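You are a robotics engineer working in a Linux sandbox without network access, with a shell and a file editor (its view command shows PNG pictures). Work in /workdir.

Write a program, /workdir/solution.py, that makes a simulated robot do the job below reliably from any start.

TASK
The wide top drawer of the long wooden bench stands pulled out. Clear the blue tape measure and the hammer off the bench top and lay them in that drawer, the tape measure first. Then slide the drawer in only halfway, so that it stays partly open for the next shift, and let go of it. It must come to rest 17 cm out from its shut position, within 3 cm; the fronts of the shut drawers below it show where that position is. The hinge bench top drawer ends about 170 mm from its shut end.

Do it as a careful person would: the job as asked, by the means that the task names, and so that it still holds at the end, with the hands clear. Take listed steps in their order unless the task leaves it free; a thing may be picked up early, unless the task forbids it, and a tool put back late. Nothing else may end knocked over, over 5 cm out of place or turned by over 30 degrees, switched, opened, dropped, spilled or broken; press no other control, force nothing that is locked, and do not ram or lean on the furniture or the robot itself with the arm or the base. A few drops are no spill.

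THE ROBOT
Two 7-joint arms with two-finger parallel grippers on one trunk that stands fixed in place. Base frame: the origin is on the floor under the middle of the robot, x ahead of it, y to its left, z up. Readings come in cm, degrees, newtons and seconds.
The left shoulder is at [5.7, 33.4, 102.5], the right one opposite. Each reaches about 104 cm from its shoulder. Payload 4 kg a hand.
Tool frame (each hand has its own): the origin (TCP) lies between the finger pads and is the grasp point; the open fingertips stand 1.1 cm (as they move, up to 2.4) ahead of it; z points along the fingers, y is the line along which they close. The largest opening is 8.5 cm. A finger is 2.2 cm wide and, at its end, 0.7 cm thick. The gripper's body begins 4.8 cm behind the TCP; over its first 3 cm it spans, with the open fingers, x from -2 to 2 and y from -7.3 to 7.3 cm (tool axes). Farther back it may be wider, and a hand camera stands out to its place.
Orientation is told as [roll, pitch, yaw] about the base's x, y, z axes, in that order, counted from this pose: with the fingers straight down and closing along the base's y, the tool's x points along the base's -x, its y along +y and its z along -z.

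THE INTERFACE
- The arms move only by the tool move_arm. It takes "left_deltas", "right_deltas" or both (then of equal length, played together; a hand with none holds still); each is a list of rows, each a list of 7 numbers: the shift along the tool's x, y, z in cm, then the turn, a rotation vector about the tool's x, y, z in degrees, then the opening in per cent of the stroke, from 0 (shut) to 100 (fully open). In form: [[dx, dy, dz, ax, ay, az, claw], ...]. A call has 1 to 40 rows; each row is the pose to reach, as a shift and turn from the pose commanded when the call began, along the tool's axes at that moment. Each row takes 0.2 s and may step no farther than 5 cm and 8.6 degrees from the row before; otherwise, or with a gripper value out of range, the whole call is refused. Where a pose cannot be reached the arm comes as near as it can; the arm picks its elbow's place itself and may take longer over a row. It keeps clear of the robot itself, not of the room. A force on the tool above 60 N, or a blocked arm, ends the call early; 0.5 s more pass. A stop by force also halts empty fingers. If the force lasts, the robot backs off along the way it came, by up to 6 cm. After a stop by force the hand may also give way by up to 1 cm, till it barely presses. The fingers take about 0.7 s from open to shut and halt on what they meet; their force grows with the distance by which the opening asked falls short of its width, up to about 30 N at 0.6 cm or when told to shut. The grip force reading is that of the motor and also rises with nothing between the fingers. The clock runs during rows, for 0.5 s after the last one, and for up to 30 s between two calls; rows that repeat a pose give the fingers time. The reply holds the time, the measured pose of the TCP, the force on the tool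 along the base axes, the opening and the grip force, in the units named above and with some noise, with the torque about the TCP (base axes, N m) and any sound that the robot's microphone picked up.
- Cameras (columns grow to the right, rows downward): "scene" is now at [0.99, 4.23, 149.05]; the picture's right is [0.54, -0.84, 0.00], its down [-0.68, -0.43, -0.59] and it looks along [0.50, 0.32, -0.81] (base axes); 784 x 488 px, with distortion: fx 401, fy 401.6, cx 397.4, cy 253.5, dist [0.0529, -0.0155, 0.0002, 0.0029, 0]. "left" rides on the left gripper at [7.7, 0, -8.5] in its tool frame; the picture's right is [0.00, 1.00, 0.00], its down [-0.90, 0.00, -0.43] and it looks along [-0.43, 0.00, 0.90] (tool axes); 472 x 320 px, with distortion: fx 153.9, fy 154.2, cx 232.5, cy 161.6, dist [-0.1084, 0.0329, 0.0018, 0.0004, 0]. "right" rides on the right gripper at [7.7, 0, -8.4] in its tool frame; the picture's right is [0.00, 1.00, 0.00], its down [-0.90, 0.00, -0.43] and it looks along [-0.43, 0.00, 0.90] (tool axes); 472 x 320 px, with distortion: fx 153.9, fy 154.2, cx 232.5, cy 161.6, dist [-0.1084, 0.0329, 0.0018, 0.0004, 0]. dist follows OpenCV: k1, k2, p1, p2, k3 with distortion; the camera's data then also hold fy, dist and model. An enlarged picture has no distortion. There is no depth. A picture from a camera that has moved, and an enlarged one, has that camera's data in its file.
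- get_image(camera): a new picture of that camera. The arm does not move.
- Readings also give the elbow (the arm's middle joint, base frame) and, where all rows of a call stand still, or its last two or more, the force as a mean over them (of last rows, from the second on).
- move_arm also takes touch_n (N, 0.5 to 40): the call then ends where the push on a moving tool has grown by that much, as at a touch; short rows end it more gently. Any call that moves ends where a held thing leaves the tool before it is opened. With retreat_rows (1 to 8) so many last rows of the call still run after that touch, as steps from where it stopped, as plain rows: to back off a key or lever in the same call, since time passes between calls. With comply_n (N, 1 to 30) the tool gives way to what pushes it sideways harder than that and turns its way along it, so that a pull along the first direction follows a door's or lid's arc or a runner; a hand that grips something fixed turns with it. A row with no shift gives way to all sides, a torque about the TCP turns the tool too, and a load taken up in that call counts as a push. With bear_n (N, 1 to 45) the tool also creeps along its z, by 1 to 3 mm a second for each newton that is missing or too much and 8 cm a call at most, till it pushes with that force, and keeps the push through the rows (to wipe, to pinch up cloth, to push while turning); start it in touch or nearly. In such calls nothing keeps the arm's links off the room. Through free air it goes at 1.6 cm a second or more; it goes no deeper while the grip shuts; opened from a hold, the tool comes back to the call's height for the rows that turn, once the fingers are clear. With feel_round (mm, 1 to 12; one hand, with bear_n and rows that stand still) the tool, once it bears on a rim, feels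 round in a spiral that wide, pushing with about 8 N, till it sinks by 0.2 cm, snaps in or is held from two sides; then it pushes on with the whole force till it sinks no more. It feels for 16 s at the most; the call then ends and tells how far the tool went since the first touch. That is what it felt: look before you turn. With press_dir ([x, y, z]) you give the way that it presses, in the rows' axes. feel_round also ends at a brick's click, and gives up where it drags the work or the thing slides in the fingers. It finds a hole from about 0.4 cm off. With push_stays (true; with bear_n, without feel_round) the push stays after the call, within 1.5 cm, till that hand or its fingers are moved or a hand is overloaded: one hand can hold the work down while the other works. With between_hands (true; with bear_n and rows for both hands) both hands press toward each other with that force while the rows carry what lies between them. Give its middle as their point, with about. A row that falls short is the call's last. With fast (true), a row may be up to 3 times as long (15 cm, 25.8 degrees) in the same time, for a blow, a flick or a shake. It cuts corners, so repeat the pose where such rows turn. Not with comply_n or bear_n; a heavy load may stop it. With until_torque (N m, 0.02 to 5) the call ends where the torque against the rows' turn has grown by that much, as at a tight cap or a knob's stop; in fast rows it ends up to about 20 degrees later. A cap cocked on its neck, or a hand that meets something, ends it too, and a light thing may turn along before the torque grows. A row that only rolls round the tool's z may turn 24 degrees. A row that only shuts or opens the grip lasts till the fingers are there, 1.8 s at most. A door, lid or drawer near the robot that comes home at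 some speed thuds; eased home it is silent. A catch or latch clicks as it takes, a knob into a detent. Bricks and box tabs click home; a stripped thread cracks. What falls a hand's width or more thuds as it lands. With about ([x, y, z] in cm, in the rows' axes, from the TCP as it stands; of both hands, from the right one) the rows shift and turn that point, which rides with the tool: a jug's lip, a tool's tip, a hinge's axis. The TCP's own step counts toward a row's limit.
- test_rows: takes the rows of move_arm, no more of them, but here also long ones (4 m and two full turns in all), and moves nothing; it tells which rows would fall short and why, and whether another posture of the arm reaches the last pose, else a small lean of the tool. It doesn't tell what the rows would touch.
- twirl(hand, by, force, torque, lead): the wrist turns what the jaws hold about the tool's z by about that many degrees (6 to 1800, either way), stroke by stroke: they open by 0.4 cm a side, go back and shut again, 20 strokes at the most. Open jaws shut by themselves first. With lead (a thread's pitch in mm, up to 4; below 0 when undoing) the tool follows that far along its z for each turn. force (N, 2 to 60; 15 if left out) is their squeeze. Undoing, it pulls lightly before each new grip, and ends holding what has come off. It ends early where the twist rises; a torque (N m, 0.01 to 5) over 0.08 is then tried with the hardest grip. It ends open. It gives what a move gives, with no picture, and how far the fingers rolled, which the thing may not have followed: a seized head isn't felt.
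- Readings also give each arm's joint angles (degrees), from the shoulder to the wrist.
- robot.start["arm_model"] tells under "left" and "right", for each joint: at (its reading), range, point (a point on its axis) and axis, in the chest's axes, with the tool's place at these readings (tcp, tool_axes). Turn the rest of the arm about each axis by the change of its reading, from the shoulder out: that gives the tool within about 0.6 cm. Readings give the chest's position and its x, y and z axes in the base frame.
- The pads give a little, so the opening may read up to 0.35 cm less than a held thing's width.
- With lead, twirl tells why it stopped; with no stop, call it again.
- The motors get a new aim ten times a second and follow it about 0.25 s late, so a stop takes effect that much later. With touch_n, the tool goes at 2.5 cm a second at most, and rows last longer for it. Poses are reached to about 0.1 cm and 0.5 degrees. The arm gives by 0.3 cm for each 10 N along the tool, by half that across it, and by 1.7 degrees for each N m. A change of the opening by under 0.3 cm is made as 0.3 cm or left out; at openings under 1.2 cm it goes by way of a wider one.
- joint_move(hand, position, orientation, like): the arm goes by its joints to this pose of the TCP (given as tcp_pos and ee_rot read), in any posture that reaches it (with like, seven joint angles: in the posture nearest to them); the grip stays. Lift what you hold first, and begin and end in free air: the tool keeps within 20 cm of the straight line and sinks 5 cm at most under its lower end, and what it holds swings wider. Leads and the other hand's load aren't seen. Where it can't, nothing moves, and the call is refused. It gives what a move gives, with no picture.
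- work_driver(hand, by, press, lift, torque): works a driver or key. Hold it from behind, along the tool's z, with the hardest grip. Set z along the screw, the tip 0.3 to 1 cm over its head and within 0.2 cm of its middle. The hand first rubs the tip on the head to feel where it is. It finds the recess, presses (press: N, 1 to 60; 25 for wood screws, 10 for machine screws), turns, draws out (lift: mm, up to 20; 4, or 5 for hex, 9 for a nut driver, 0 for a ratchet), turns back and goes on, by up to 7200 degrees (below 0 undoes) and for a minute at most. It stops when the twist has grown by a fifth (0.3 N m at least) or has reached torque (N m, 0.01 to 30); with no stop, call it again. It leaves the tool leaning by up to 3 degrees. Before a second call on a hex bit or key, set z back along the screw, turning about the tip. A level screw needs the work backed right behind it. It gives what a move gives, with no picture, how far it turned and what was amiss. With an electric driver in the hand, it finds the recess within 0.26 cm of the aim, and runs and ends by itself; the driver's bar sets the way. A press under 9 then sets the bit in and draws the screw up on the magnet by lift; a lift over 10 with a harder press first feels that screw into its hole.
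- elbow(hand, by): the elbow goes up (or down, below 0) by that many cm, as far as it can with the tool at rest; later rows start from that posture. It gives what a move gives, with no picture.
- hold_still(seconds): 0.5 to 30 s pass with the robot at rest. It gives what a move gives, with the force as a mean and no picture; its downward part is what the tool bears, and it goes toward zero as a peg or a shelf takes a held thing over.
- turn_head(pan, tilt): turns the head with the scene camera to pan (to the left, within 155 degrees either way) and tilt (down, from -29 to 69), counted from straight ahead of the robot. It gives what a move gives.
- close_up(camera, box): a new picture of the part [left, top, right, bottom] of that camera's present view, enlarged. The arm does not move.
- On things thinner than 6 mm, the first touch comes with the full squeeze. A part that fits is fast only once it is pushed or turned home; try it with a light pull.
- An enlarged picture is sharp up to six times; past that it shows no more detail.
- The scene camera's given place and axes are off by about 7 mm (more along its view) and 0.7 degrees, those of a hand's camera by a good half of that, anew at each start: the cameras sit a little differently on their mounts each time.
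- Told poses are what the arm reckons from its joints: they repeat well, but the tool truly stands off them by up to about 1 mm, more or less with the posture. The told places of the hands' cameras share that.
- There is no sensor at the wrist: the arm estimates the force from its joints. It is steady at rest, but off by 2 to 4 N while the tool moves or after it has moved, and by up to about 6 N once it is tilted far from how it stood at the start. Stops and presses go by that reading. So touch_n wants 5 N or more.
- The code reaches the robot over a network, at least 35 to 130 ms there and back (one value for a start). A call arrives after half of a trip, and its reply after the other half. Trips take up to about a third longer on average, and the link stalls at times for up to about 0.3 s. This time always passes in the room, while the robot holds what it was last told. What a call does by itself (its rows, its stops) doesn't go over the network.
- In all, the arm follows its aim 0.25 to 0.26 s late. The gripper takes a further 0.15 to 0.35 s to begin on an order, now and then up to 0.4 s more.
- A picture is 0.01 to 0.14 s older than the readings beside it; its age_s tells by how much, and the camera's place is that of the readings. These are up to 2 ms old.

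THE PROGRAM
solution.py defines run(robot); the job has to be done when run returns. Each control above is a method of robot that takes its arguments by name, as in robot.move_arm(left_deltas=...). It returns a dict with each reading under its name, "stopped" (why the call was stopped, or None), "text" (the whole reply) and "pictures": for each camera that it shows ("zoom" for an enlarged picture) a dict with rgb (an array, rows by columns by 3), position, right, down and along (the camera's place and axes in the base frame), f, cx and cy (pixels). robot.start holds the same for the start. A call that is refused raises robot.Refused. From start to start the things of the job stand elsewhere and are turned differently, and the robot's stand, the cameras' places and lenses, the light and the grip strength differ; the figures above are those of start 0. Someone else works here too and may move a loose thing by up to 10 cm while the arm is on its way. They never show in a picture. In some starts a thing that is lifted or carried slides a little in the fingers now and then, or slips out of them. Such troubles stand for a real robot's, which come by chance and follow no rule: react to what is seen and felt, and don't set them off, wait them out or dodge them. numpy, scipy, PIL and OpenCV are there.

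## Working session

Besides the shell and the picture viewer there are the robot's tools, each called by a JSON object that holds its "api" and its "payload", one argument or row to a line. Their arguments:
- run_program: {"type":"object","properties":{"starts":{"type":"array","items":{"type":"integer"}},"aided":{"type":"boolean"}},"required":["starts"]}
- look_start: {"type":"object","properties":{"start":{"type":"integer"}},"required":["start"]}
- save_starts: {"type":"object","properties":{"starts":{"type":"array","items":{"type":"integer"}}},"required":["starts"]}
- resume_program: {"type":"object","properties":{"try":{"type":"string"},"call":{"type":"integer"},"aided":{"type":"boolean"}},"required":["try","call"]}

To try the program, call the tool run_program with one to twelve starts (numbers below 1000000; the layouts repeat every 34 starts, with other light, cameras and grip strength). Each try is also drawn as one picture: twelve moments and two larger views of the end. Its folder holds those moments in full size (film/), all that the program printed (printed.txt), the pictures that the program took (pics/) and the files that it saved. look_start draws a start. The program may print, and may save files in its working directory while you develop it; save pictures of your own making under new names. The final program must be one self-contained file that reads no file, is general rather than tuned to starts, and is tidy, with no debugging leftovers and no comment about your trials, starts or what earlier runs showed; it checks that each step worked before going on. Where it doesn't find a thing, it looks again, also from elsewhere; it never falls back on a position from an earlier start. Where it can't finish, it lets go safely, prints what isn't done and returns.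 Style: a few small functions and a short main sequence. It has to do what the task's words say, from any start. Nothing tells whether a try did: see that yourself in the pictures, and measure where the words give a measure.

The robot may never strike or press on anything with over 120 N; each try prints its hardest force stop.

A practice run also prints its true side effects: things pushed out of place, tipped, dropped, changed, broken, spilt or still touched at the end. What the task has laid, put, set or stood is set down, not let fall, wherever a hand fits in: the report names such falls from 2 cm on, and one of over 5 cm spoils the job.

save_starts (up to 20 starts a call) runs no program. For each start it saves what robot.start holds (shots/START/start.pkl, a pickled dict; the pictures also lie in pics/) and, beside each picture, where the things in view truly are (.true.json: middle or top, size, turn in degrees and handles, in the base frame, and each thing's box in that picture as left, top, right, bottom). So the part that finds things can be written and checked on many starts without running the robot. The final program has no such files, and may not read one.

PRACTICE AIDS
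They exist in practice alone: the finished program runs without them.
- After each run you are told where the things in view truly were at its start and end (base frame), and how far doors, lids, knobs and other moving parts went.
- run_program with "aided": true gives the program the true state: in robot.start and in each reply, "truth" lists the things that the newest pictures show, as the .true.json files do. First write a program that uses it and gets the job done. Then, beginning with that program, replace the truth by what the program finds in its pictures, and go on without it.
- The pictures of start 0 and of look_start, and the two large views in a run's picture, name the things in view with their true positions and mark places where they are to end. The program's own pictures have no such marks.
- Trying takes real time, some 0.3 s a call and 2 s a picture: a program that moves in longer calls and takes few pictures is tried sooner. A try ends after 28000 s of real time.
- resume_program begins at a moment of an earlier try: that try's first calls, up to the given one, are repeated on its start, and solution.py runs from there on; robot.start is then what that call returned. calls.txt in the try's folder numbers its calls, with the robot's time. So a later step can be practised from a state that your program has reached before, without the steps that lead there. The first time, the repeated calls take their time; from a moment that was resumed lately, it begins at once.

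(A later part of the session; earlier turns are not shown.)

View /workdir/runs/010_start15/film.png

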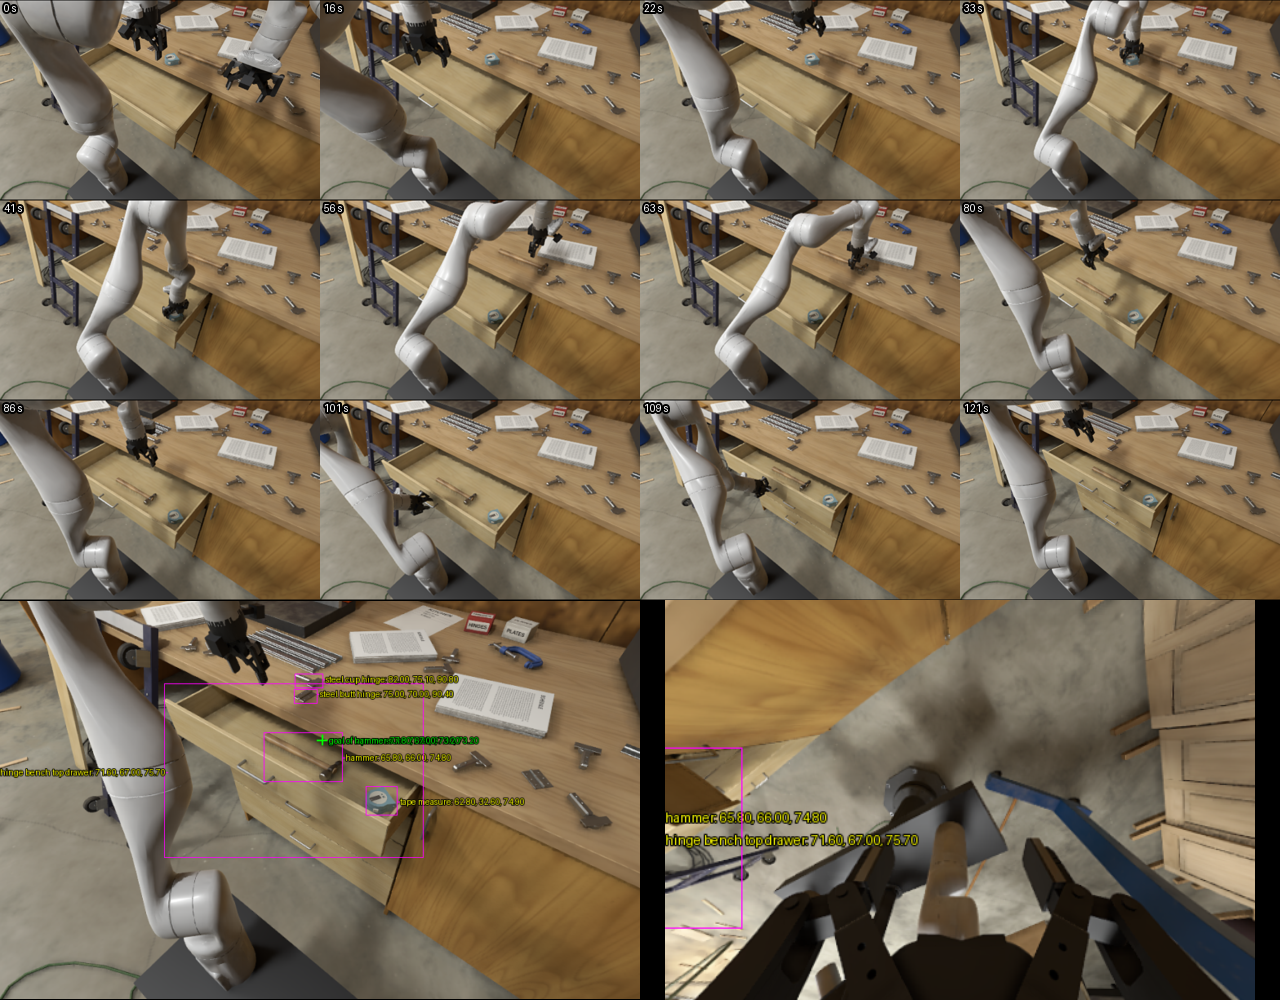

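```bash
cd /workdir; cat dev/core.py
```

```text
"""Lay the tape measure and the hammer in the bench's open top drawer, then leave the drawer 17 cm out.

Lengths are in cm and angles in degrees, in the robot's base frame.
"""
from collections import namedtuple
from itertools import product

import cv2
import numpy as np
from scipy.spatial.transform import Rotation as Rot

OPENING = 17.0
BENCH_Z, LIP_Z = 90.0, 86.5                            # the bench top's upper and lower face
RIM_Z, SIDE_Z, BAR_Z, FLOOR_Z = 85.3, 83.5, 79.3, 73.2  # the drawer's front, sides, handle and floor
OVERHANG = 1.5                         # of the bench top, beyond the shut fronts
BAR_OUT, WALL, INSIDE = 3.5, 2.8, 42.2  # the handle's stand-off, the front's thickness, half the drawer's inner width
UPPER_ARM, FOREARM, HAND = 42.1, 31.4, 31.0
HAND_POINTS = np.array([(x, s * y, z) for s in (1, -1) for x, y, z in (
    (0, 5, 0), (0, 7.3, -5), (10.5, 2.2, -9), (8, 4.5, -20), (-3.5, 3.5, -12), (-3.5, 3.5, -18), (-3.5, 3.5, -25))])
UP = np.array([0.0, 0.0, 1.0])


class Trouble(Exception):
    """The job cannot go on."""


# ---------------------------------------------------------------- geometry

def unit(angle):
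    return np.array([np.cos(np.radians(angle)), np.sin(np.radians(angle)), 0.0])


def bearing(vector):
    return np.degrees(np.arctan2(vector[1], vector[0]))


def wrap(angle):
    return (angle + 180) % 360 - 180


def attitude(heading, pitch=0.0, roll=0.0):
    """Tool axes with the camera's side toward heading, the fingers tipped that way by pitch and leftward by roll."""
    return Rot.from_euler("ZXY", [heading, roll, -pitch], degrees=True).as_matrix() * [1, -1, -1]


def patch(us, vs):
    return np.array(list(product(np.ravel(us), np.ravel(vs))), float)


class Place(namedtuple("Place", "x y yaw")):
    """A position and direction on the floor plan; u runs along the direction and v to its left."""

    def at(self, u, v, z=0.0):
        c, s, _ = unit(self.yaw)
        return np.stack(np.broadcast_arrays(self.x + c * u - s * v, self.y + s * u + c * v, z), -1)

    def moved(self, u, v, turn=0.0):
        return Place(*self.at(u, v)[:2], self.yaw + turn)

    def local(self, points):
        offset = points - self.at(0, 0)
        return offset @ unit(self.yaw), offset @ unit(self.yaw + 90)

    def gap(self, other):
        return np.hypot(self.x - other.x, self.y - other.y)


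class Drawer(namedtuple("Drawer", "edge out")):
    """The bench's edge over the drawer's middle, facing inward, and how far the front stands out from it."""

    def holds(self, points):
        u, v = self.edge.local(points)
        return np.all((u > -self.out) & (abs(v) < INSIDE + 2))

    def clears(self, points, contents, margin=3.0):
        """Whether the points keep off the bench top, the drawer's walls and the things in it."""
        u, v = self.edge.local(points)
        open_floor = (u > WALL - self.out + margin) & (abs(v) < INSIDE - margin)
        top = np.where(u > -margin, BENCH_Z + margin, np.where(open_floor, FLOOR_Z, RIM_Z + margin))
        for place in contents:
            top = np.maximum(top, (FLOOR_Z + 3.5 + margin) * (np.hypot(*place.local(points)) < 5 + margin))
        return np.all(points[:, 2] > top)


# ---------------------------------------------------------------- seeing

class TopView:
    """A picture laid flat on the level z, for seeking a shape of some reach within half of a centre."""

    def __init__(self, pic, centre, half, reach, cell, z):
        self.cell, self.border = cell, int(reach / cell) + 1
        steps = cell * np.arange(-int(half / cell) - self.border, int(half / cell) + self.border + 1)
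        points = Place(centre[0], centre[1], 0).at(steps[None], steps[:, None], z)
        self.points = points[self.border:-self.border, self.border:-self.border]
        rays = points - pic["position"]
        depth = np.maximum(rays @ pic["along"], 1e-3)
        x, y = (np.clip(rays @ pic[axis] / depth, -3, 3) for axis in ("right", "down"))
        k1, k2, p1, p2, k3 = pic.get("dist", np.zeros(5))
        r2 = x * x + y * y
        gain = 1 + r2 * (k1 + r2 * (k2 + r2 * k3))
        col = pic["cx"] + pic["f"] * (x * gain + 2 * p1 * x * y + p2 * (r2 + 2 * x * x))
        row = pic["cy"] + pic.get("fy", pic["f"]) * (y * gain + p1 * (r2 + 2 * y * y) + 2 * p2 * x * y)
        height, width = pic["rgb"].shape[:2]
        self.seen = (col > 1) & (col < width - 2) & (row > 1) & (row < height - 2) & (r2 < 4)
        if pic.get("on_hand"):  # the open jaws hide the picture's lower part
            self.seen &= y < np.interp(abs(x), [0.3, 0.31, 0.52, 0.72, 1.05, 2], [0.6, 0.1, 0.1, 0.36, 0.42, 1])
        self.rgb = cv2.remap(np.float32(pic["rgb"]), np.float32(col), np.float32(row), cv2.INTER_LINEAR,
                             borderMode=cv2.BORDER_REPLICATE)

    def blur(self, layer, cm):
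        return cv2.GaussianBlur(layer, (0, 0), cm / self.cell)

    def edges(self, blur, faint):
        """Edges as complex numbers: their strength (0 to 1), at twice the angle of their normal."""
        gy, gx = np.gradient(self.blur(np.log(self.rgb + 12), blur), self.cell, axis=(0, 1))
        slope = gx + 1j * gy
        return np.complex64(self.seen * (slope * slope).mean(2) / ((abs(slope) ** 2).mean(2) + faint ** 2))

    def ridges(self):
        """Narrow strips that are brighter (up to 1) or darker (down to -1) than their surroundings."""
        shade = self.blur(np.log(self.rgb[..., 0] + 12), 0.3)
        return self.seen * np.clip((shade - self.blur(shade, 1.2)) / 0.2, -1, 1)

    def mean(self, layer, shape, yaw):
        """For every place sought, the layer's mean over the shape set down there."""
        layer, n = np.float32(layer), len(self.points)
        corners = np.rint(Place(0, 0, yaw).at(*shape.T) / self.cell).astype(int) + self.border
        return sum(layer[y:y + n, x:x + n] for x, y, _ in corners) / len(shape)

    def best(self, rate, yaws):
        """The highest rating and its place."""
        found = []
        for yaw in yaws:
            scores = rate(yaw)
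            found.append((scores.max(), Place(*self.points.reshape(-1, 3)[scores.argmax(), :2], yaw)))
        return max(found)


def facing(edges, normal):
    return (edges * np.complex64(np.exp(-2j * np.radians(normal)))).real


def match_front(pics, centre, half, cell, yaws):
    """The middle of the drawer's front: a bright rim, with two side walls and a bare floor behind it."""
    across, back = np.arange(-44, 45, 2), np.arange(4, 30, 2)
    levels = [[TopView(pic, centre, half, 54, cell, z) for pic in pics] for z in (RIM_Z, SIDE_Z, FLOOR_Z)]
    front, sides, floor = (sum(view.edges(max(0.7 * cell, 0.3), 0.15) for view in views) for views in levels)
    rim, view = sum(view.ridges() for view in levels[0]), levels[0][0]
    return view.best(lambda yaw: view.mean(facing(front, yaw), patch((0, 1.6), across), yaw)
                     + view.mean(rim, patch((0.5, 1.1), across), yaw)
                     + view.mean(facing(sides, yaw + 90), patch(back, (-43.5, -42.4, 42.4, 43.5)), yaw)
                     - view.mean(abs(floor), patch(back[4:11:2], across[5:-5:2]), yaw), yaws)


def match_edge(pic, front):
    """The bench top's edge: the line behind the front where the drawer's yellow wood gives way to a redder one."""
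    view = TopView(pic, front.at(26, 0), 18, 36, 0.25, LIP_Z)
    gy, gx = np.gradient(view.blur(np.log((view.rgb[..., 0] + 10) / (view.rgb[..., 1] + 10)), 0.3), view.cell)
    step = view.seen * np.tanh((gx * unit(front.yaw)[0] + gy * unit(front.yaw)[1]) / 0.08)
    u, v = front.local(view.points)
    line = patch(0, np.arange(-35, 36))
    return view.best(lambda yaw: view.mean(step, line, yaw) * (abs(v) < 0.25) * (u > 10), [front.yaw])


def tape_outline(grow):
    """The case round its middle: a half circle, and a flat base on its left."""
    r = 3.55 + grow
    arc = [r * unit(angle)[:2] for angle in range(180, 361, 12)]
    return np.vstack([arc, patch((-r, r), (0.9, 1.8, 2.7)), patch(np.linspace(-r, r, 11), r)])


def match_tape(pic, centre, half, cell, yaws, level):
    """The tape measure: blue just inside its outline, and not blue just outside it."""
    view, below = (TopView(pic, centre, half, 6, cell, level + z) for z in (3.3, 0.3))
    top, bottom = (v.seen * np.clip(2 * v.blur(np.log((v.rgb[..., 2] + 10) / (v.rgb[..., 0] + 10)), 0.15) + 0.6, 0, 1)
                   for v in (view, below))
    footprint = np.minimum(top, bottom)
    return view.best(lambda yaw: view.mean(top, tape_outline(-0.35), yaw)
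                     - view.mean(footprint, tape_outline(0.35), yaw), yaws)


def match_hammer(pic, centre, half, cell, yaws, level):
    """The hammer's balance point, facing its head: a steel bar across the end of a wooden handle."""
    view = TopView(pic, centre, half, 25, cell, level + 1.4)
    warmth = view.blur(view.rgb[..., 0] - view.rgb[..., 2], 0.15)
    ground = cv2.morphologyEx(warmth, cv2.MORPH_CLOSE, np.ones((int(5 / cell) | 1,) * 2))
    steel = view.seen * np.clip((ground - warmth) / np.maximum(ground, 30) / 0.7, 0, 1)
    wood = view.seen * np.clip(warmth / (view.rgb[..., 0] + 5) / 0.15 - 0.7, 0, 1)
    edges = view.edges(0.2, 0.2)

    def rate(yaw):
        def mean(layer, us, vs, share=0.6):
            shape = patch(us, vs)
            return view.mean(layer, shape, yaw) / np.maximum(view.mean(view.seen, shape, yaw), share)

        def both(layer, us, vs, share=0.6):
            return np.minimum(mean(layer, us, vs, share), mean(layer, us, np.negative(vs), share))

        lines = facing(edges, yaw + 90)
        head = (both(steel, (3.8, 4.4, 5), (1.5, 2.5, 3.5, 4.4)) - 0.5 * mean(steel, (1.6, 7.2), (-4.5, -3.2, 3.2, 4.5))
                - 0.3 * mean(steel, (3.8, 5), (-6.8, 6.8)))
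        neck, shaft = (both(lines, us, (0.7, 1.1, 1.5), share) - 0.7 * mean(lines, us, (-3.2, 3.2), share).clip(0)
                       for us, share in ((np.arange(-5.6, 2, 1.5), 0.5), (np.arange(-23.6, -7, 2.5), 0.3)))
        wooden = mean(wood, np.arange(-23, 2, 2), (-0.8, 0.8), 0.2)
        return head.clip(0) * np.sqrt(neck.clip(0) * (shaft + 0.1).clip(0.05)) * wooden ** 2
    return view.best(rate, yaws)


def camera_shift(pic):
    """How far to the right of its told place a hand camera sits, from the mirror symmetry of the fingers."""
    top, first = int(pic["cy"] + 0.12 * pic["f"]), int(2 * pic["cx"]) - 40
    dark = cv2.GaussianBlur(np.exp(pic["rgb"][top:top + 35, :, 0] / -60.0), (0, 0), 0.8)
    mirror = sum(np.convolve(row, -row) for row in np.gradient(dark, axis=1))
    return 12 * (pic["cx"] - (first + mirror[first:first + 81].argmax()) / 2) / pic["f"]


# sure: the least rating that counts; middle: the height of the grip; claw: the opening to come with
Thing = namedtuple("Thing", "name match sure middle width claw rolls outline")
TAPE = Thing("tape measure", match_tape, 0.62, 1.7, 7.1, 100, (0,), tape_outline(0.5))
HAMMER = Thing("hammer", match_hammer, 0.12, 1.3, 2.4, 65, range(-20, 21, 5),
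               np.vstack([patch(np.arange(-25, 3, 3), (-1.6, 1.6)), patch((3, 6), (-5.6, 0, 5.6))]))


# ---------------------------------------------------------------- moving

class Arm:
    """One arm, with its last readings. A pose is a position and a matrix of tool axes."""

    def __init__(self, robot, side):
        self.robot, self.side, self.claw = robot, side, 100
        self.sign = 1 if side == "left" else -1
        self.shoulder = np.array([5.7, 33.4 * self.sign, 102.5])
        self.home = np.array([28.0, 48.0 * self.sign, 115.0]), attitude(30 * self.sign)
        self.shift = camera_shift(robot.start["pictures"][side])
        self.note(robot.start)

    def note(self, reply):
        self.pos = np.array(reply[self.side + "_tcp_pos"])
        self.R = Rot.from_euler("xyz", reply[self.side + "_ee_rot"], degrees=True).as_matrix() * [-1, 1, -1]
        self.width = reply[self.side + "_gripper_width"]

    def picture(self, wide=False):
        if wide:
            pic = self.robot.get_image(camera=self.side)["pictures"][self.side]
        else:
            pic = self.robot.close_up(camera=self.side, box=[66, 10, 406, 240])["pictures"]["zoom"]
        return dict(pic, position=pic["position"] + self.shift * np.array(pic["right"]), on_hand=True)

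    def posture(self, pos, R):
        """The joint angles for a pose, with the elbow up; None where the wrist is too near or too far."""
        to_wrist = pos - HAND * R[:, 2] - self.shoulder
        span, azimuth = np.linalg.norm(to_wrist), bearing(to_wrist)
        if not 28 < span < 71.5:
            return None
        lift = np.arccos(to_wrist[2] / span) - np.arccos((UPPER_ARM**2 + span**2 - FOREARM**2) / (2 * UPPER_ARM * span))
        bend = np.arccos((span**2 - UPPER_ARM**2 - FOREARM**2) / (2 * UPPER_ARM * FOREARM))
        forearm, normal = np.sin(lift + bend) * unit(azimuth) + np.cos(lift + bend) * UP, unit(azimuth + 90)
        hinge = np.cross(forearm, R[:, 2])
        twist = np.arctan2(np.cross(normal, hinge) @ forearm, normal @ hinge)
        spin = np.arctan2(-hinge @ R[:, 0], -hinge @ R[:, 1])
        angles = np.degrees([np.radians(azimuth), lift, 0, bend, twist, np.arccos(forearm @ R[:, 2]), spin])
        return angles * [-self.sign, 1, 1, 1, self.sign, 1, self.sign]

    def reaches(self, *poses):
        postures = (self.posture(*pose) for pose in poses)
        return all(q is not None and abs(q[4]) < 110 and 15 < q[5] < 112 and abs(q[6]) < 155 for q in postures)

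    def path(self, poses, step=4.0, turn=7.0):
        """Short steps from the first pose through the others, turning the way that avoids the wrist's stop."""
        knots, steps = [], []
        for pos, R in poses:
            heading, roll, pitch = Rot.from_matrix(R * [1, -1, -1]).as_euler("ZXY", degrees=True)
            azimuth = bearing(pos - HAND * R[:, 2] - self.shoulder)
            knots.append(np.array([*pos, azimuth + wrap(heading - azimuth), -pitch, roll]))
        for a, b in zip(knots, knots[1:]):
            count = int(max(np.linalg.norm((b - a)[:3]) / step, np.linalg.norm((b - a)[3:]) / turn)) + 1
            steps += [(knot[:3], attitude(*knot[3:])) for knot in np.linspace(a, b, count + 1)[1:]]
        return steps

    def move(self, *poses, step=4.0, turn=7.0, **options):
        """Go through the poses, and tell whether the hand got to the last one."""
        steps = self.path([(self.pos, self.R), *poses], step, turn)
        for first in range(0, len(steps), 40):
            rows = [[*self.R.T @ (pos - self.pos), *Rot.from_matrix(self.R.T @ R).as_rotvec(degrees=True), self.claw]
                    for pos, R in steps[first:first + 40]]
            reply = self.robot.move_arm(**{self.side + "_deltas": np.array(rows).tolist()}, **options)
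            self.note(reply)
            if reply["stopped"]:
                break
        return np.linalg.norm(self.pos - steps[-1][0]) < 0.6

    def grip(self, claw):
        if claw != self.claw:
            self.claw = claw
            self.note(self.robot.move_arm(**{self.side + "_deltas": [[0] * 6 + [claw]] * 4}))

    def holds(self, width):
        return self.claw == 0 and abs(self.width - width) < 0.8

    def unwind(self):
        """Go home by the joints, into the posture that all other moves start from."""
        pos, R = self.home
        turned = Rot.from_matrix(R * [-1, 1, -1]).as_euler("xyz", degrees=True)
        self.note(self.robot.joint_move(hand=self.side, position=pos.tolist(), orientation=turned.tolist(),
                                        like=self.posture(pos, R).tolist()))

    def park(self):
        if np.linalg.norm(self.pos - self.home[0]) > 2:
            self.move(self.home)

    def set_down(self, z):
        """Lower what the hand holds until it is borne, which should be at about the height z."""
        for force in (6, 10):
            if self.pos[2] > z + 1:
                self.move((self.pos + (z - 1.5 - self.pos[2]) * UP, self.R), step=0.5, touch_n=force)

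    def withdraw(self, claw):
        """Open the jaws, draw them out along the fingers, and rise clear of the bench."""
        self.grip(claw)
        pos, R = backed((self.pos, self.R), 8)
        self.move((pos, R), (pos + max(BENCH_Z + 10 - pos[2], 0) * UP, R))
        self.grip(100)


def backed(pose, distance):
    return pose[0] - distance * pose[1][:, 2], pose[1]


def nearest(arms, point):
    """The arm that is nearer to the point, with the other one out of its way."""
    arm, other = sorted(arms, key=lambda arm: np.linalg.norm(arm.shoulder - point))
    other.park()
    return arm


def look_from(arms, place, z, pitch, wide=False):
    """A picture from over the place, or from as near to it as a hand gets."""
    pos, R = place.at(0, 0, z), attitude(place.yaw, pitch)
    arm = nearest(arms, pos)
    for share in np.arange(0, 1, 0.05):
        pose = pos + share * (arm.home[0] - pos), R
        if arm.reaches(pose):
            arm.move(pose)
            break
    return arm.picture(wide)


# ---------------------------------------------------------------- the drawer

def measure_drawer(arms, edge):
    """The drawer as seen from over a guess of the bench's edge, or None."""
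    pic = look_from(arms, edge.moved(-15, 0), 110, 15, wide=True)
    rating, front = match_front([pic], edge.at(-24, 0), 18, 0.25, edge.yaw + np.arange(-5, 5.1, 0.5))
    strength, edge = match_edge(pic, front)
    return Drawer(edge, edge.gap(front)) if rating > 1.1 and strength > 0.25 else None


def find_drawer(robot, arms):
    start = robot.start["pictures"]
    pics = [start["scene"]] + [dict(start[arm.side], on_hand=True) for arm in arms]
    for pan in (40, 0, -40, None):
        front = match_front(pics, (40, 0), 85, 0.9, range(-100, 101, 2))[1]
        drawer = measure_drawer(arms, front.moved(30, 0))
        if drawer or pan is None:
            break
        robot.turn_head(pan=pan, tilt=50)
        pics += [robot.get_image(camera="scene")["pictures"]["scene"]] + [arm.picture(wide=True) for arm in arms]
    if not drawer:
        raise Trouble("the open drawer was not found")
    return drawer


def push_by_handle(arms, drawer, distance):
    bar = drawer.edge.at(-drawer.out - BAR_OUT, 0, BAR_Z)
    arm = nearest(arms, bar)
    for slant, side in product((45, 55, 65), (1, -1)):
        R = attitude(drawer.edge.yaw + 90 * side, 0, -slant * side)
        grasp = backed((bar, R), 0.9)
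        before, pushed = backed(grasp, 9), (grasp[0] + distance * unit(drawer.edge.yaw), R)
        if arm.reaches(before, grasp, pushed):
            break
    else:
        raise Trouble("the drawer's handle is out of reach")
    arm.move((before[0] + 15 * UP, R), before)
    arm.grip(45)
    arm.move(grasp, touch_n=8)
    arm.grip(0)
    if arm.holds(1.2):
        arm.move(pushed, step=0.5, touch_n=25)
    arm.withdraw(45)


def slide_in(arms, drawer):
    for _ in range(6):
        seen = measure_drawer(arms, drawer.edge) or measure_drawer(arms, drawer.edge.moved(-4, -8))
        if not seen:
            raise Trouble("the drawer's opening could not be measured")
        excess = seen.out + OVERHANG - OPENING
        if abs(excess) < 1.5:
            return
        push_by_handle(arms, seen, excess)
    raise Trouble("the drawer would not come to rest at its opening")


# ---------------------------------------------------------------- the things

def sight(pic, thing, level, centre, half):
    """The thing's place on this level in the picture, or None."""
    rating, place = thing.match(pic, centre, half, 0.35, range(0, 360, 4), level)
    if rating > thing.sure:
        return thing.match(pic, place, 1, 0.12, place.yaw + np.arange(-6, 7, 1.5), level)[1]
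    return None


def seek(arms, drawer, thing, expected):
    """The thing's place and level, on the bench or in the drawer; the expected level is looked at first."""
    over_bench = [(-5, v, 115, 30) for v in (-20, 15, -50)]
    over_drawer = [(-18, -15, 105, 15), (-18, 15, 105, 15), (-30, -15, 102, 45)]
    views = (over_bench, over_drawer) if expected == BENCH_Z else (over_drawer, over_bench)
    for u, v, z, pitch in (view for pair in zip(*views) for view in pair):
        pic = look_from(arms, drawer.edge.moved(u, v), z, pitch)
        for level in (BENCH_Z, FLOOR_Z):
            place = sight(pic, thing, level, drawer.edge.at(0, v), 45)
            if place:
                ray = place.at(0, 0, level) - pic["position"]
                behind_edge = drawer.edge.local(place.at(0, 0, level) + ray * (BENCH_Z - level) / ray[2])[0] > -1
                if behind_edge == (level == BENCH_Z):
                    return place, level
    raise Trouble(f"the {thing.name} was not found")


def hand_pose(thing, place, level, lean):
    """The hand's pose for holding a thing that lies at this place, with the fingertips just off the ground."""
    turn, pitch, roll = lean
    R = attitude(place.yaw + turn, pitch, roll)
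    tips = [(1.1, gap / 2 + 0.7, np.sqrt(5.7**2 - (gap / 2 - 0.6)**2) - 3.3) for gap in (thing.width, 0.085 * thing.claw)]
    height = 0.3 + max(tips @ abs(R[2]))
    return place.at(0, 0, level + thing.middle) + R[:, 2] * (height - thing.middle) / R[2, 2], R


def route(drawer, thing, grasp, spot, lean):
    """From the grasp to just over the spot. The thing is turned over the bench, and never crosses the floor."""
    lifted, R = backed(grasp, 8)
    over_spot, turned = hand_pose(thing, spot, BENCH_Z + 8, lean)
    over_bench = over_spot + (6 - drawer.edge.local(spot.at(0, 0))[0]) * unit(drawer.edge.yaw)
    return [(lifted, R), (np.append(lifted[:2], over_spot[2]), R), (over_bench, turned), (over_spot, turned),
            hand_pose(thing, spot, FLOOR_Z + 2.5, lean)]


def plan(arm, drawer, thing, place, level, contents):
    """The most upright lean of the hand that takes the thing to a free spot in the drawer, and that spot."""
    def fits(pose, *more):
        return arm.reaches(pose) and drawer.clears(np.vstack([pose[0] + HAND_POINTS @ pose[1].T, *more]), contents)

    def bother(spot):
        off_middle = abs(drawer.edge.local(spot.at(*thing.outline.T))[0] - middle).mean()
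        return 5 * off_middle + np.hypot(*spot.local(arm.shoulder)) + 0.1 * abs(wrap(spot.yaw - place.yaw))

    middle = (WALL - drawer.out) / 2
    spots = (drawer.edge.moved(middle + u, v, turn) for u, v, turn in product((0, -3, 3), range(-32, 33, 4), range(0, 360, 15)))
    spots = sorted((spot for spot in spots if drawer.clears(spot.at(*thing.outline.T, FLOOR_Z + 1), contents)), key=bother)
    leans = sorted(product((0, 180), range(0, 51, 5), thing.rolls), key=lambda lean: lean[1] + 3 * abs(lean[2]))
    for lean in leans:
        grasp = hand_pose(thing, place, level, lean)
        if arm.reaches(grasp, backed(grasp, 10)) and (level == BENCH_Z or fits(grasp)):
            for spot in spots:
                if fits(hand_pose(thing, spot, FLOOR_Z, lean)) and \
                        arm.reaches(*arm.path(route(drawer, thing, grasp, spot, lean), 8, 20)):
                    return lean, spot
    raise Trouble(f"the {thing.name} lies out of reach")


def pick(arm, thing, place, level, lean, heights):
    """Come down on the thing, looking again at each of the heights, and grip it. Tells whether it is held."""
    pos, R = backed(hand_pose(thing, place, level, lean), heights[0])
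    arm.move((np.append(pos[:2], max(pos[2], BENCH_Z + 9)), R))
    for height in heights:
        arm.move(backed(hand_pose(thing, place, level, lean), height))
        seen = sight(arm.picture(), thing, level, place, 3)
        if not seen or seen.gap(place) > 2.5 or abs(wrap(seen.yaw - place.yaw)) > 15:
            return False
        if height == heights[0]:
            place = seen
    arm.grip(thing.claw)
    grasp = hand_pose(thing, place, level, lean)
    if arm.move(backed(grasp, 4)) and arm.move(grasp, step=0.5, touch_n=7):
        arm.grip(0)
    return arm.holds(thing.width)


def stow(arms, drawer, thing, contents):
    """Lay the thing in the drawer, and return the place where it is then seen to lie."""
    expected, last = BENCH_Z, None
    for _ in range(10):
        place, level = seek(arms, drawer, thing, expected)
        if level == FLOOR_Z and drawer.holds(place.at(*thing.outline.T)):
            return place
        arm = nearest(arms, place.at(0, 0, level))
        lean, spot = plan(arm, drawer, thing, place, level, contents)
        unmoved, last, expected = last and last.gap(place) < 1, place, BENCH_Z
        if pick(arm, thing, place, level, lean, (10,) if unmoved else (10, 4.5)):
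            arm.move(*route(drawer, thing, (arm.pos, arm.R), spot, lean), step=2, turn=5)
            if arm.holds(thing.width):
                arm.set_down(hand_pose(thing, spot, FLOOR_Z, lean)[0][2])
                expected = FLOOR_Z
        arm.withdraw(thing.claw)
    raise Trouble(f"the {thing.name} could not be carried over")


# ---------------------------------------------------------------- the job

def run(robot):
    arms = [Arm(robot, "left"), Arm(robot, "right")]
    to_do = ["lay the tape measure in the drawer", "lay the hammer in the drawer", "slide the drawer in halfway"]
    try:
        for arm in arms:
            arm.unwind()
        drawer, contents = find_drawer(robot, arms), []
        for thing in (TAPE, HAMMER):
            contents.append(stow(arms, drawer, thing, contents))
            to_do.pop(0)
        slide_in(arms, drawer)
    except (Trouble, robot.Refused) as why:
        print(f"Stopped: {why}. Not done: {'; '.join(to_do)}.")
        for arm in arms:
            if arm.claw == 0:
                arm.set_down(FLOOR_Z + 2)
                arm.withdraw(100)
```

```bash
cd /workdir; cat dev/wrap.py; cat dev/vis.py; cat dev/tab.py; cat dev/t_plan.py; ls dev runs
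```

```text
# ======== development wrapper
import pickle, traceback, time
REC = []; STATE = dict(truth=None, t=0)
def log(*a):
    with open("log.txt", "a") as f: print(f"{STATE['t']:6.1f}", *a, file=f)
def true(name):
    return next((t for t in STATE["truth"] or [] if t["name"] == name), None)
def true_place(name):
    t = true(name)
    if not t: return None, None
    p = Place(*t["centre"][:2], t["yaw"])
    return (p.moved(9.5, 0.3) if name == "hammer" else p), t["centre"][2]
class Proxy:
    def __init__(s, r): s.r = r; s.start = r.start; s.Refused = r.Refused; STATE["truth"] = r.start.get("truth")
    def __getattr__(s, name):
        def call(**kw):
            r = getattr(s.r, name)(**kw)
            if r.get("pictures"): STATE["truth"] = r.get("truth")
            if "t" in r: STATE["t"] = r["t"]
            if name in ("move_arm", "joint_move"):
                sd = kw.get("hand") or ("left" if "left_deltas" in kw else "right")
                R = Rot.from_euler("xyz", r[sd + "_ee_rot"], degrees=True).as_matrix() * [-1, 1, -1]
                h, ro, p = Rot.from_matrix(R * [1, -1, -1]).as_euler("ZXY", degrees=True)
                extra = [l for l in r["text"].split("\n") if not any(l.startswith(k) for k in ("t:", "left_", "right_", "chest", "head pan", "left joints allow", "right joints allow"))]
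                log(f"   {sd[0]} n{len(kw.get(sd + '_deltas', []))} {np.round(r[sd + '_tcp_pos'], 1).tolist()} a[{h:.0f},{-p:.0f},{ro:.0f}] F{r[sd + '_force']} T{r[sd + '_ft_torque']} w {r[sd + '_gripper_width']} q{np.round(r[sd + '_joint angles']).astype(int).tolist()}", extra or "")
            return r
        return call
def traced(name, show):
    f = globals()[name]
    def g(*a, **k):
        out = f(*a, **k); show(out, *a, **k); return out
    globals()[name] = g
_picture = Arm.picture
def picture(self, wide=False):
    import sys
    pic = _picture(self, wide)
    fr = sys._getframe(1); tag = fr.f_code.co_name
    if tag == "look_from": tag = fr.f_back.f_code.co_name
    if tag == "pick": tag += str(fr.f_locals["height"])
    f2 = fr
    while f2 and "thing" not in f2.f_locals: f2 = f2.f_back
    REC.append(dict(tag=tag, thing=f2.f_locals["thing"].name if f2 else None, pic=pic, truth=STATE["truth"], t=STATE["t"]))
    return pic
Arm.picture = picture
def spy(thing):
    def match(pic, centre, half, cell, yaws, level):
        rating, place = thing.match(pic, centre, half, cell, yaws, level)
        tp, z = true_place(thing.name)
        err = f"err {np.round(tp.local(place.at(0, 0)), 2).tolist()} {wrap(place.yaw - tp.yaw):.0f} z {z}" if tp else "no truth"
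        log("MATCH", REC[-1]["tag"], thing.name, "fine" if half <= 1 else "coarse", level, f"{rating:.2f}", np.round(place, 1).tolist(), err)
        return rating, place
    return thing._replace(match=match)
TAPE, HAMMER = spy(TAPE), spy(HAMMER)
def show_front(out, pics, *a):
    d = true("hinge bench top drawer"); err = ""
    if d:
        ax = -np.array(d["axis"]); P = Place(*(np.array(d["handles"][0]) + 3.5 * ax)[:2], bearing(ax))
        err = f"err {np.round(P.local(out[1].at(0, 0)), 1).tolist()} {out[1].yaw - P.yaw:.1f} now {d['now']}"
    log("FRONT", len(pics), f"{out[0]:.2f}", err)
traced("match_front", show_front)
traced("match_edge", lambda out, pic, front: log("EDGE", f"{out[0]:.2f} opening {out[1].gap(front) + 1.5:.1f}"))
traced("plan", lambda out, arm, drawer, *a: log("PLAN", arm.side, out[0], np.round(drawer.edge.local(out[1].at(0, 0))).tolist(), round(wrap(out[1].yaw - drawer.edge.yaw))))
traced("pick", lambda out, *a: log("PICK", a[1].name, out))
traced("stow", lambda out, *a: log("STOWED", a[2].name))
_run = run
def run(robot):
    try:
        _run(Proxy(robot))
        log("END", time.process_time())
    except Exception:
        log(traceback.format_exc()); raise
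    finally:
        pickle.dump(REC, open("rec2.pkl", "wb"))
import pickle, json, numpy as np, cv2
from PIL import Image
import sys; sys.path.insert(0,'/workdir/dev')
from tab import truth
def load(i): return pickle.load(open(f'/workdir/shots/{i}/start.pkl','rb'))
def loadpic(path):
    j=json.load(open(path+'.json'))
    p={k:(np.array(v) if isinstance(v,list) else v) for k,v in j.items()}
    p['rgb']=np.array(Image.open(path+'.png').convert('RGB')); return p
def project(pic,P):
    d=np.asarray(P,float)-pic['position']
    z=d@pic['along']; z=np.where(z>1,z,np.nan)
    x=d@pic['right']/z; y=d@pic['down']/z
    k1,k2,p1,p2,k3=pic.get('dist',np.zeros(5))
    r=x*x+y*y; g=1+r*(k1+r*(k2+r*k3))
    xd=x*g+2*p1*x*y+p2*(r+2*x*x); yd=y*g+p1*(r+2*y*y)+2*p2*x*y
    return np.stack([pic['cx']+pic['f']*xd,pic['cy']+pic.get('fy',pic['f'])*yd],-1)
def sample(pic,P):
    uv=np.nan_to_num(project(pic,P),nan=-9).astype(np.float32)
    return cv2.remap(pic['rgb'],uv[...,0],uv[...,1],cv2.INTER_LINEAR)
def frame(i):
    d=truth(i)['hinge bench top drawer']
    a=-np.array(d['axis']);a/=np.linalg.norm(a); l=np.array([-a[1],a[0],0]);H=np.array(d['handles'][0][:2]+[0])
    return H,a,l
import glob,re
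def recs(pattern='/workdir/runs/*/rec.pkl'):
    for f in sorted(glob.glob(pattern)):
        s=int(re.search(r'start(\d+)',f).group(1))
        for r in pickle.load(open(f,'rb')):
            r['start']=s; r['run']=f.split('/')[-2]; yield r
def tr(r,name): return next((t for t in r['truth'] or [] if t['name']==name),None)
def unit(a): return np.array([np.cos(np.radians(a)), np.sin(np.radians(a)), 0.0])
def recs2(pattern='/workdir/runs/*/rec2.pkl'):
    for f in sorted(glob.glob(pattern)):
        s=int(re.search(r'start(\d+)',f).group(1))
        for k,r in enumerate(pickle.load(open(f,'rb'))):
            r['start']=s; r['run']=f.split('/')[-2]; r['k']=k; yield r
import pickle,json,glob,numpy as np
def truth(i):
    th={}
    for c in ['scene','left','right']:
        for t in json.load(open(f'/workdir/shots/{i}/pics/000_{c}.true.json'))['things']:
            th.setdefault(t['name'],t)
    return th
if __name__=='__main__':
  for i in range(34):
    s=pickle.load(open(f'shots/{i}/start.pkl','rb'))
    th=truth(i)
    d=th['hinge bench top drawer'];t=th['tape measure'];h=th['hammer']
    a=-np.array(d['axis'][:2]);a/=np.linalg.norm(a); l=np.array([-a[1],a[0]]);H=np.array(d['handles'][0][:2])
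    rel=lambda p: np.round([(np.array(p[:2])-H)@a,(np.array(p[:2])-H)@l],1).tolist()
    yd=round(np.degrees(np.arctan2(a[1],a[0])))
    print(i,'H',d['handles'][0][:2],yd,d['now'],'| tape',t['centre'][:2],t['yaw']-yd,rel(t['centre']),'| ham',h['centre'][:2],h['yaw']-yd,rel(h['centre']),'| L',np.round(s['left_tcp_pos']).tolist())
import core, numpy as np, pickle, time, sys
from core import *
from vis import frame
from tab import truth
from multiprocessing import Pool
class Rb: start=pickle.load(open('/workdir/shots/0/start.pkl','rb'))
arms=[Arm(Rb,'left'),Arm(Rb,'right')]
near=lambda p:min(arms,key=lambda a:np.linalg.norm(a.shoulder-p))
def one(i):
    H,a,l=frame(i);th=truth(i)
    dr=Drawer(Place(*(H+35*a)[:2],bearing(a)),31.5)
    t=th['tape measure'];h=th['hammer']
    T=Place(*t['centre'][:2],t['yaw']);M=Place(*h['centre'][:2],h['yaw']).moved(9.5,0.3)
    out=f"{i:2d} "
    t0=time.time()
    def pl(thing,p,c):
        try: return plan(near(p.at(0,0,90)),dr,thing,p,90,c)
        except Trouble: return None
    lean,spot=pl(TAPE,T,[]);f=lambda lean,spot:f"{lean} {np.round(dr.edge.local(spot.at(0,0))).tolist()} {wrap(spot.yaw-dr.edge.yaw):.0f}"
    out+=f"tape {f(lean,spot)} "
    r=pl(HAMMER,M,[spot]);out+=f"| ham at {M.x:.0f},{M.y:.0f},{M.yaw:.0f}: {f(*r) if r else None} {time.time()-t0:.1f}s |"
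    for thing,P,c in((TAPE,T,[]),(HAMMER,M,[spot])):
        for ang in (0,45,-45,90,-90):
            d=10*unit(dr.edge.yaw+ang);r=pl(thing,Place(P.x+d[0],P.y+d[1],P.yaw),c)
            out+=f" {r[0][1]}/{r[0][2]}" if r else " XXX"
        out+=" |"
    return out
with Pool(2) as p:
    for o in p.map(one,range(34)): print(o)
dev:
a.png
aided.py
b.png
base.py
core.py
geo.py
h.png
m0.png
m1.png
m2.png
mont.py
motion.py
o1.txt
quiet.py
recs.py
see.py
see_old.py
t_cal.py
t_cal2.py
t_dr.py
t_dr2.py
t_dr3.py
t_edge.py
t_ham.py
t_plan.py
t_post.py
t_tape.py
tab.py
v2.py
v3.py
v4.py
v5.py
v_ham.py
vis.py
wrap.py

runs:
003_start9
004_start0
005_start0
006_start1
006_start13
006_start15
006_start2
006_start24
006_start26
006_start28
006_start3
006_start33
006_start9
010_start0
010_start15
010_start9
```

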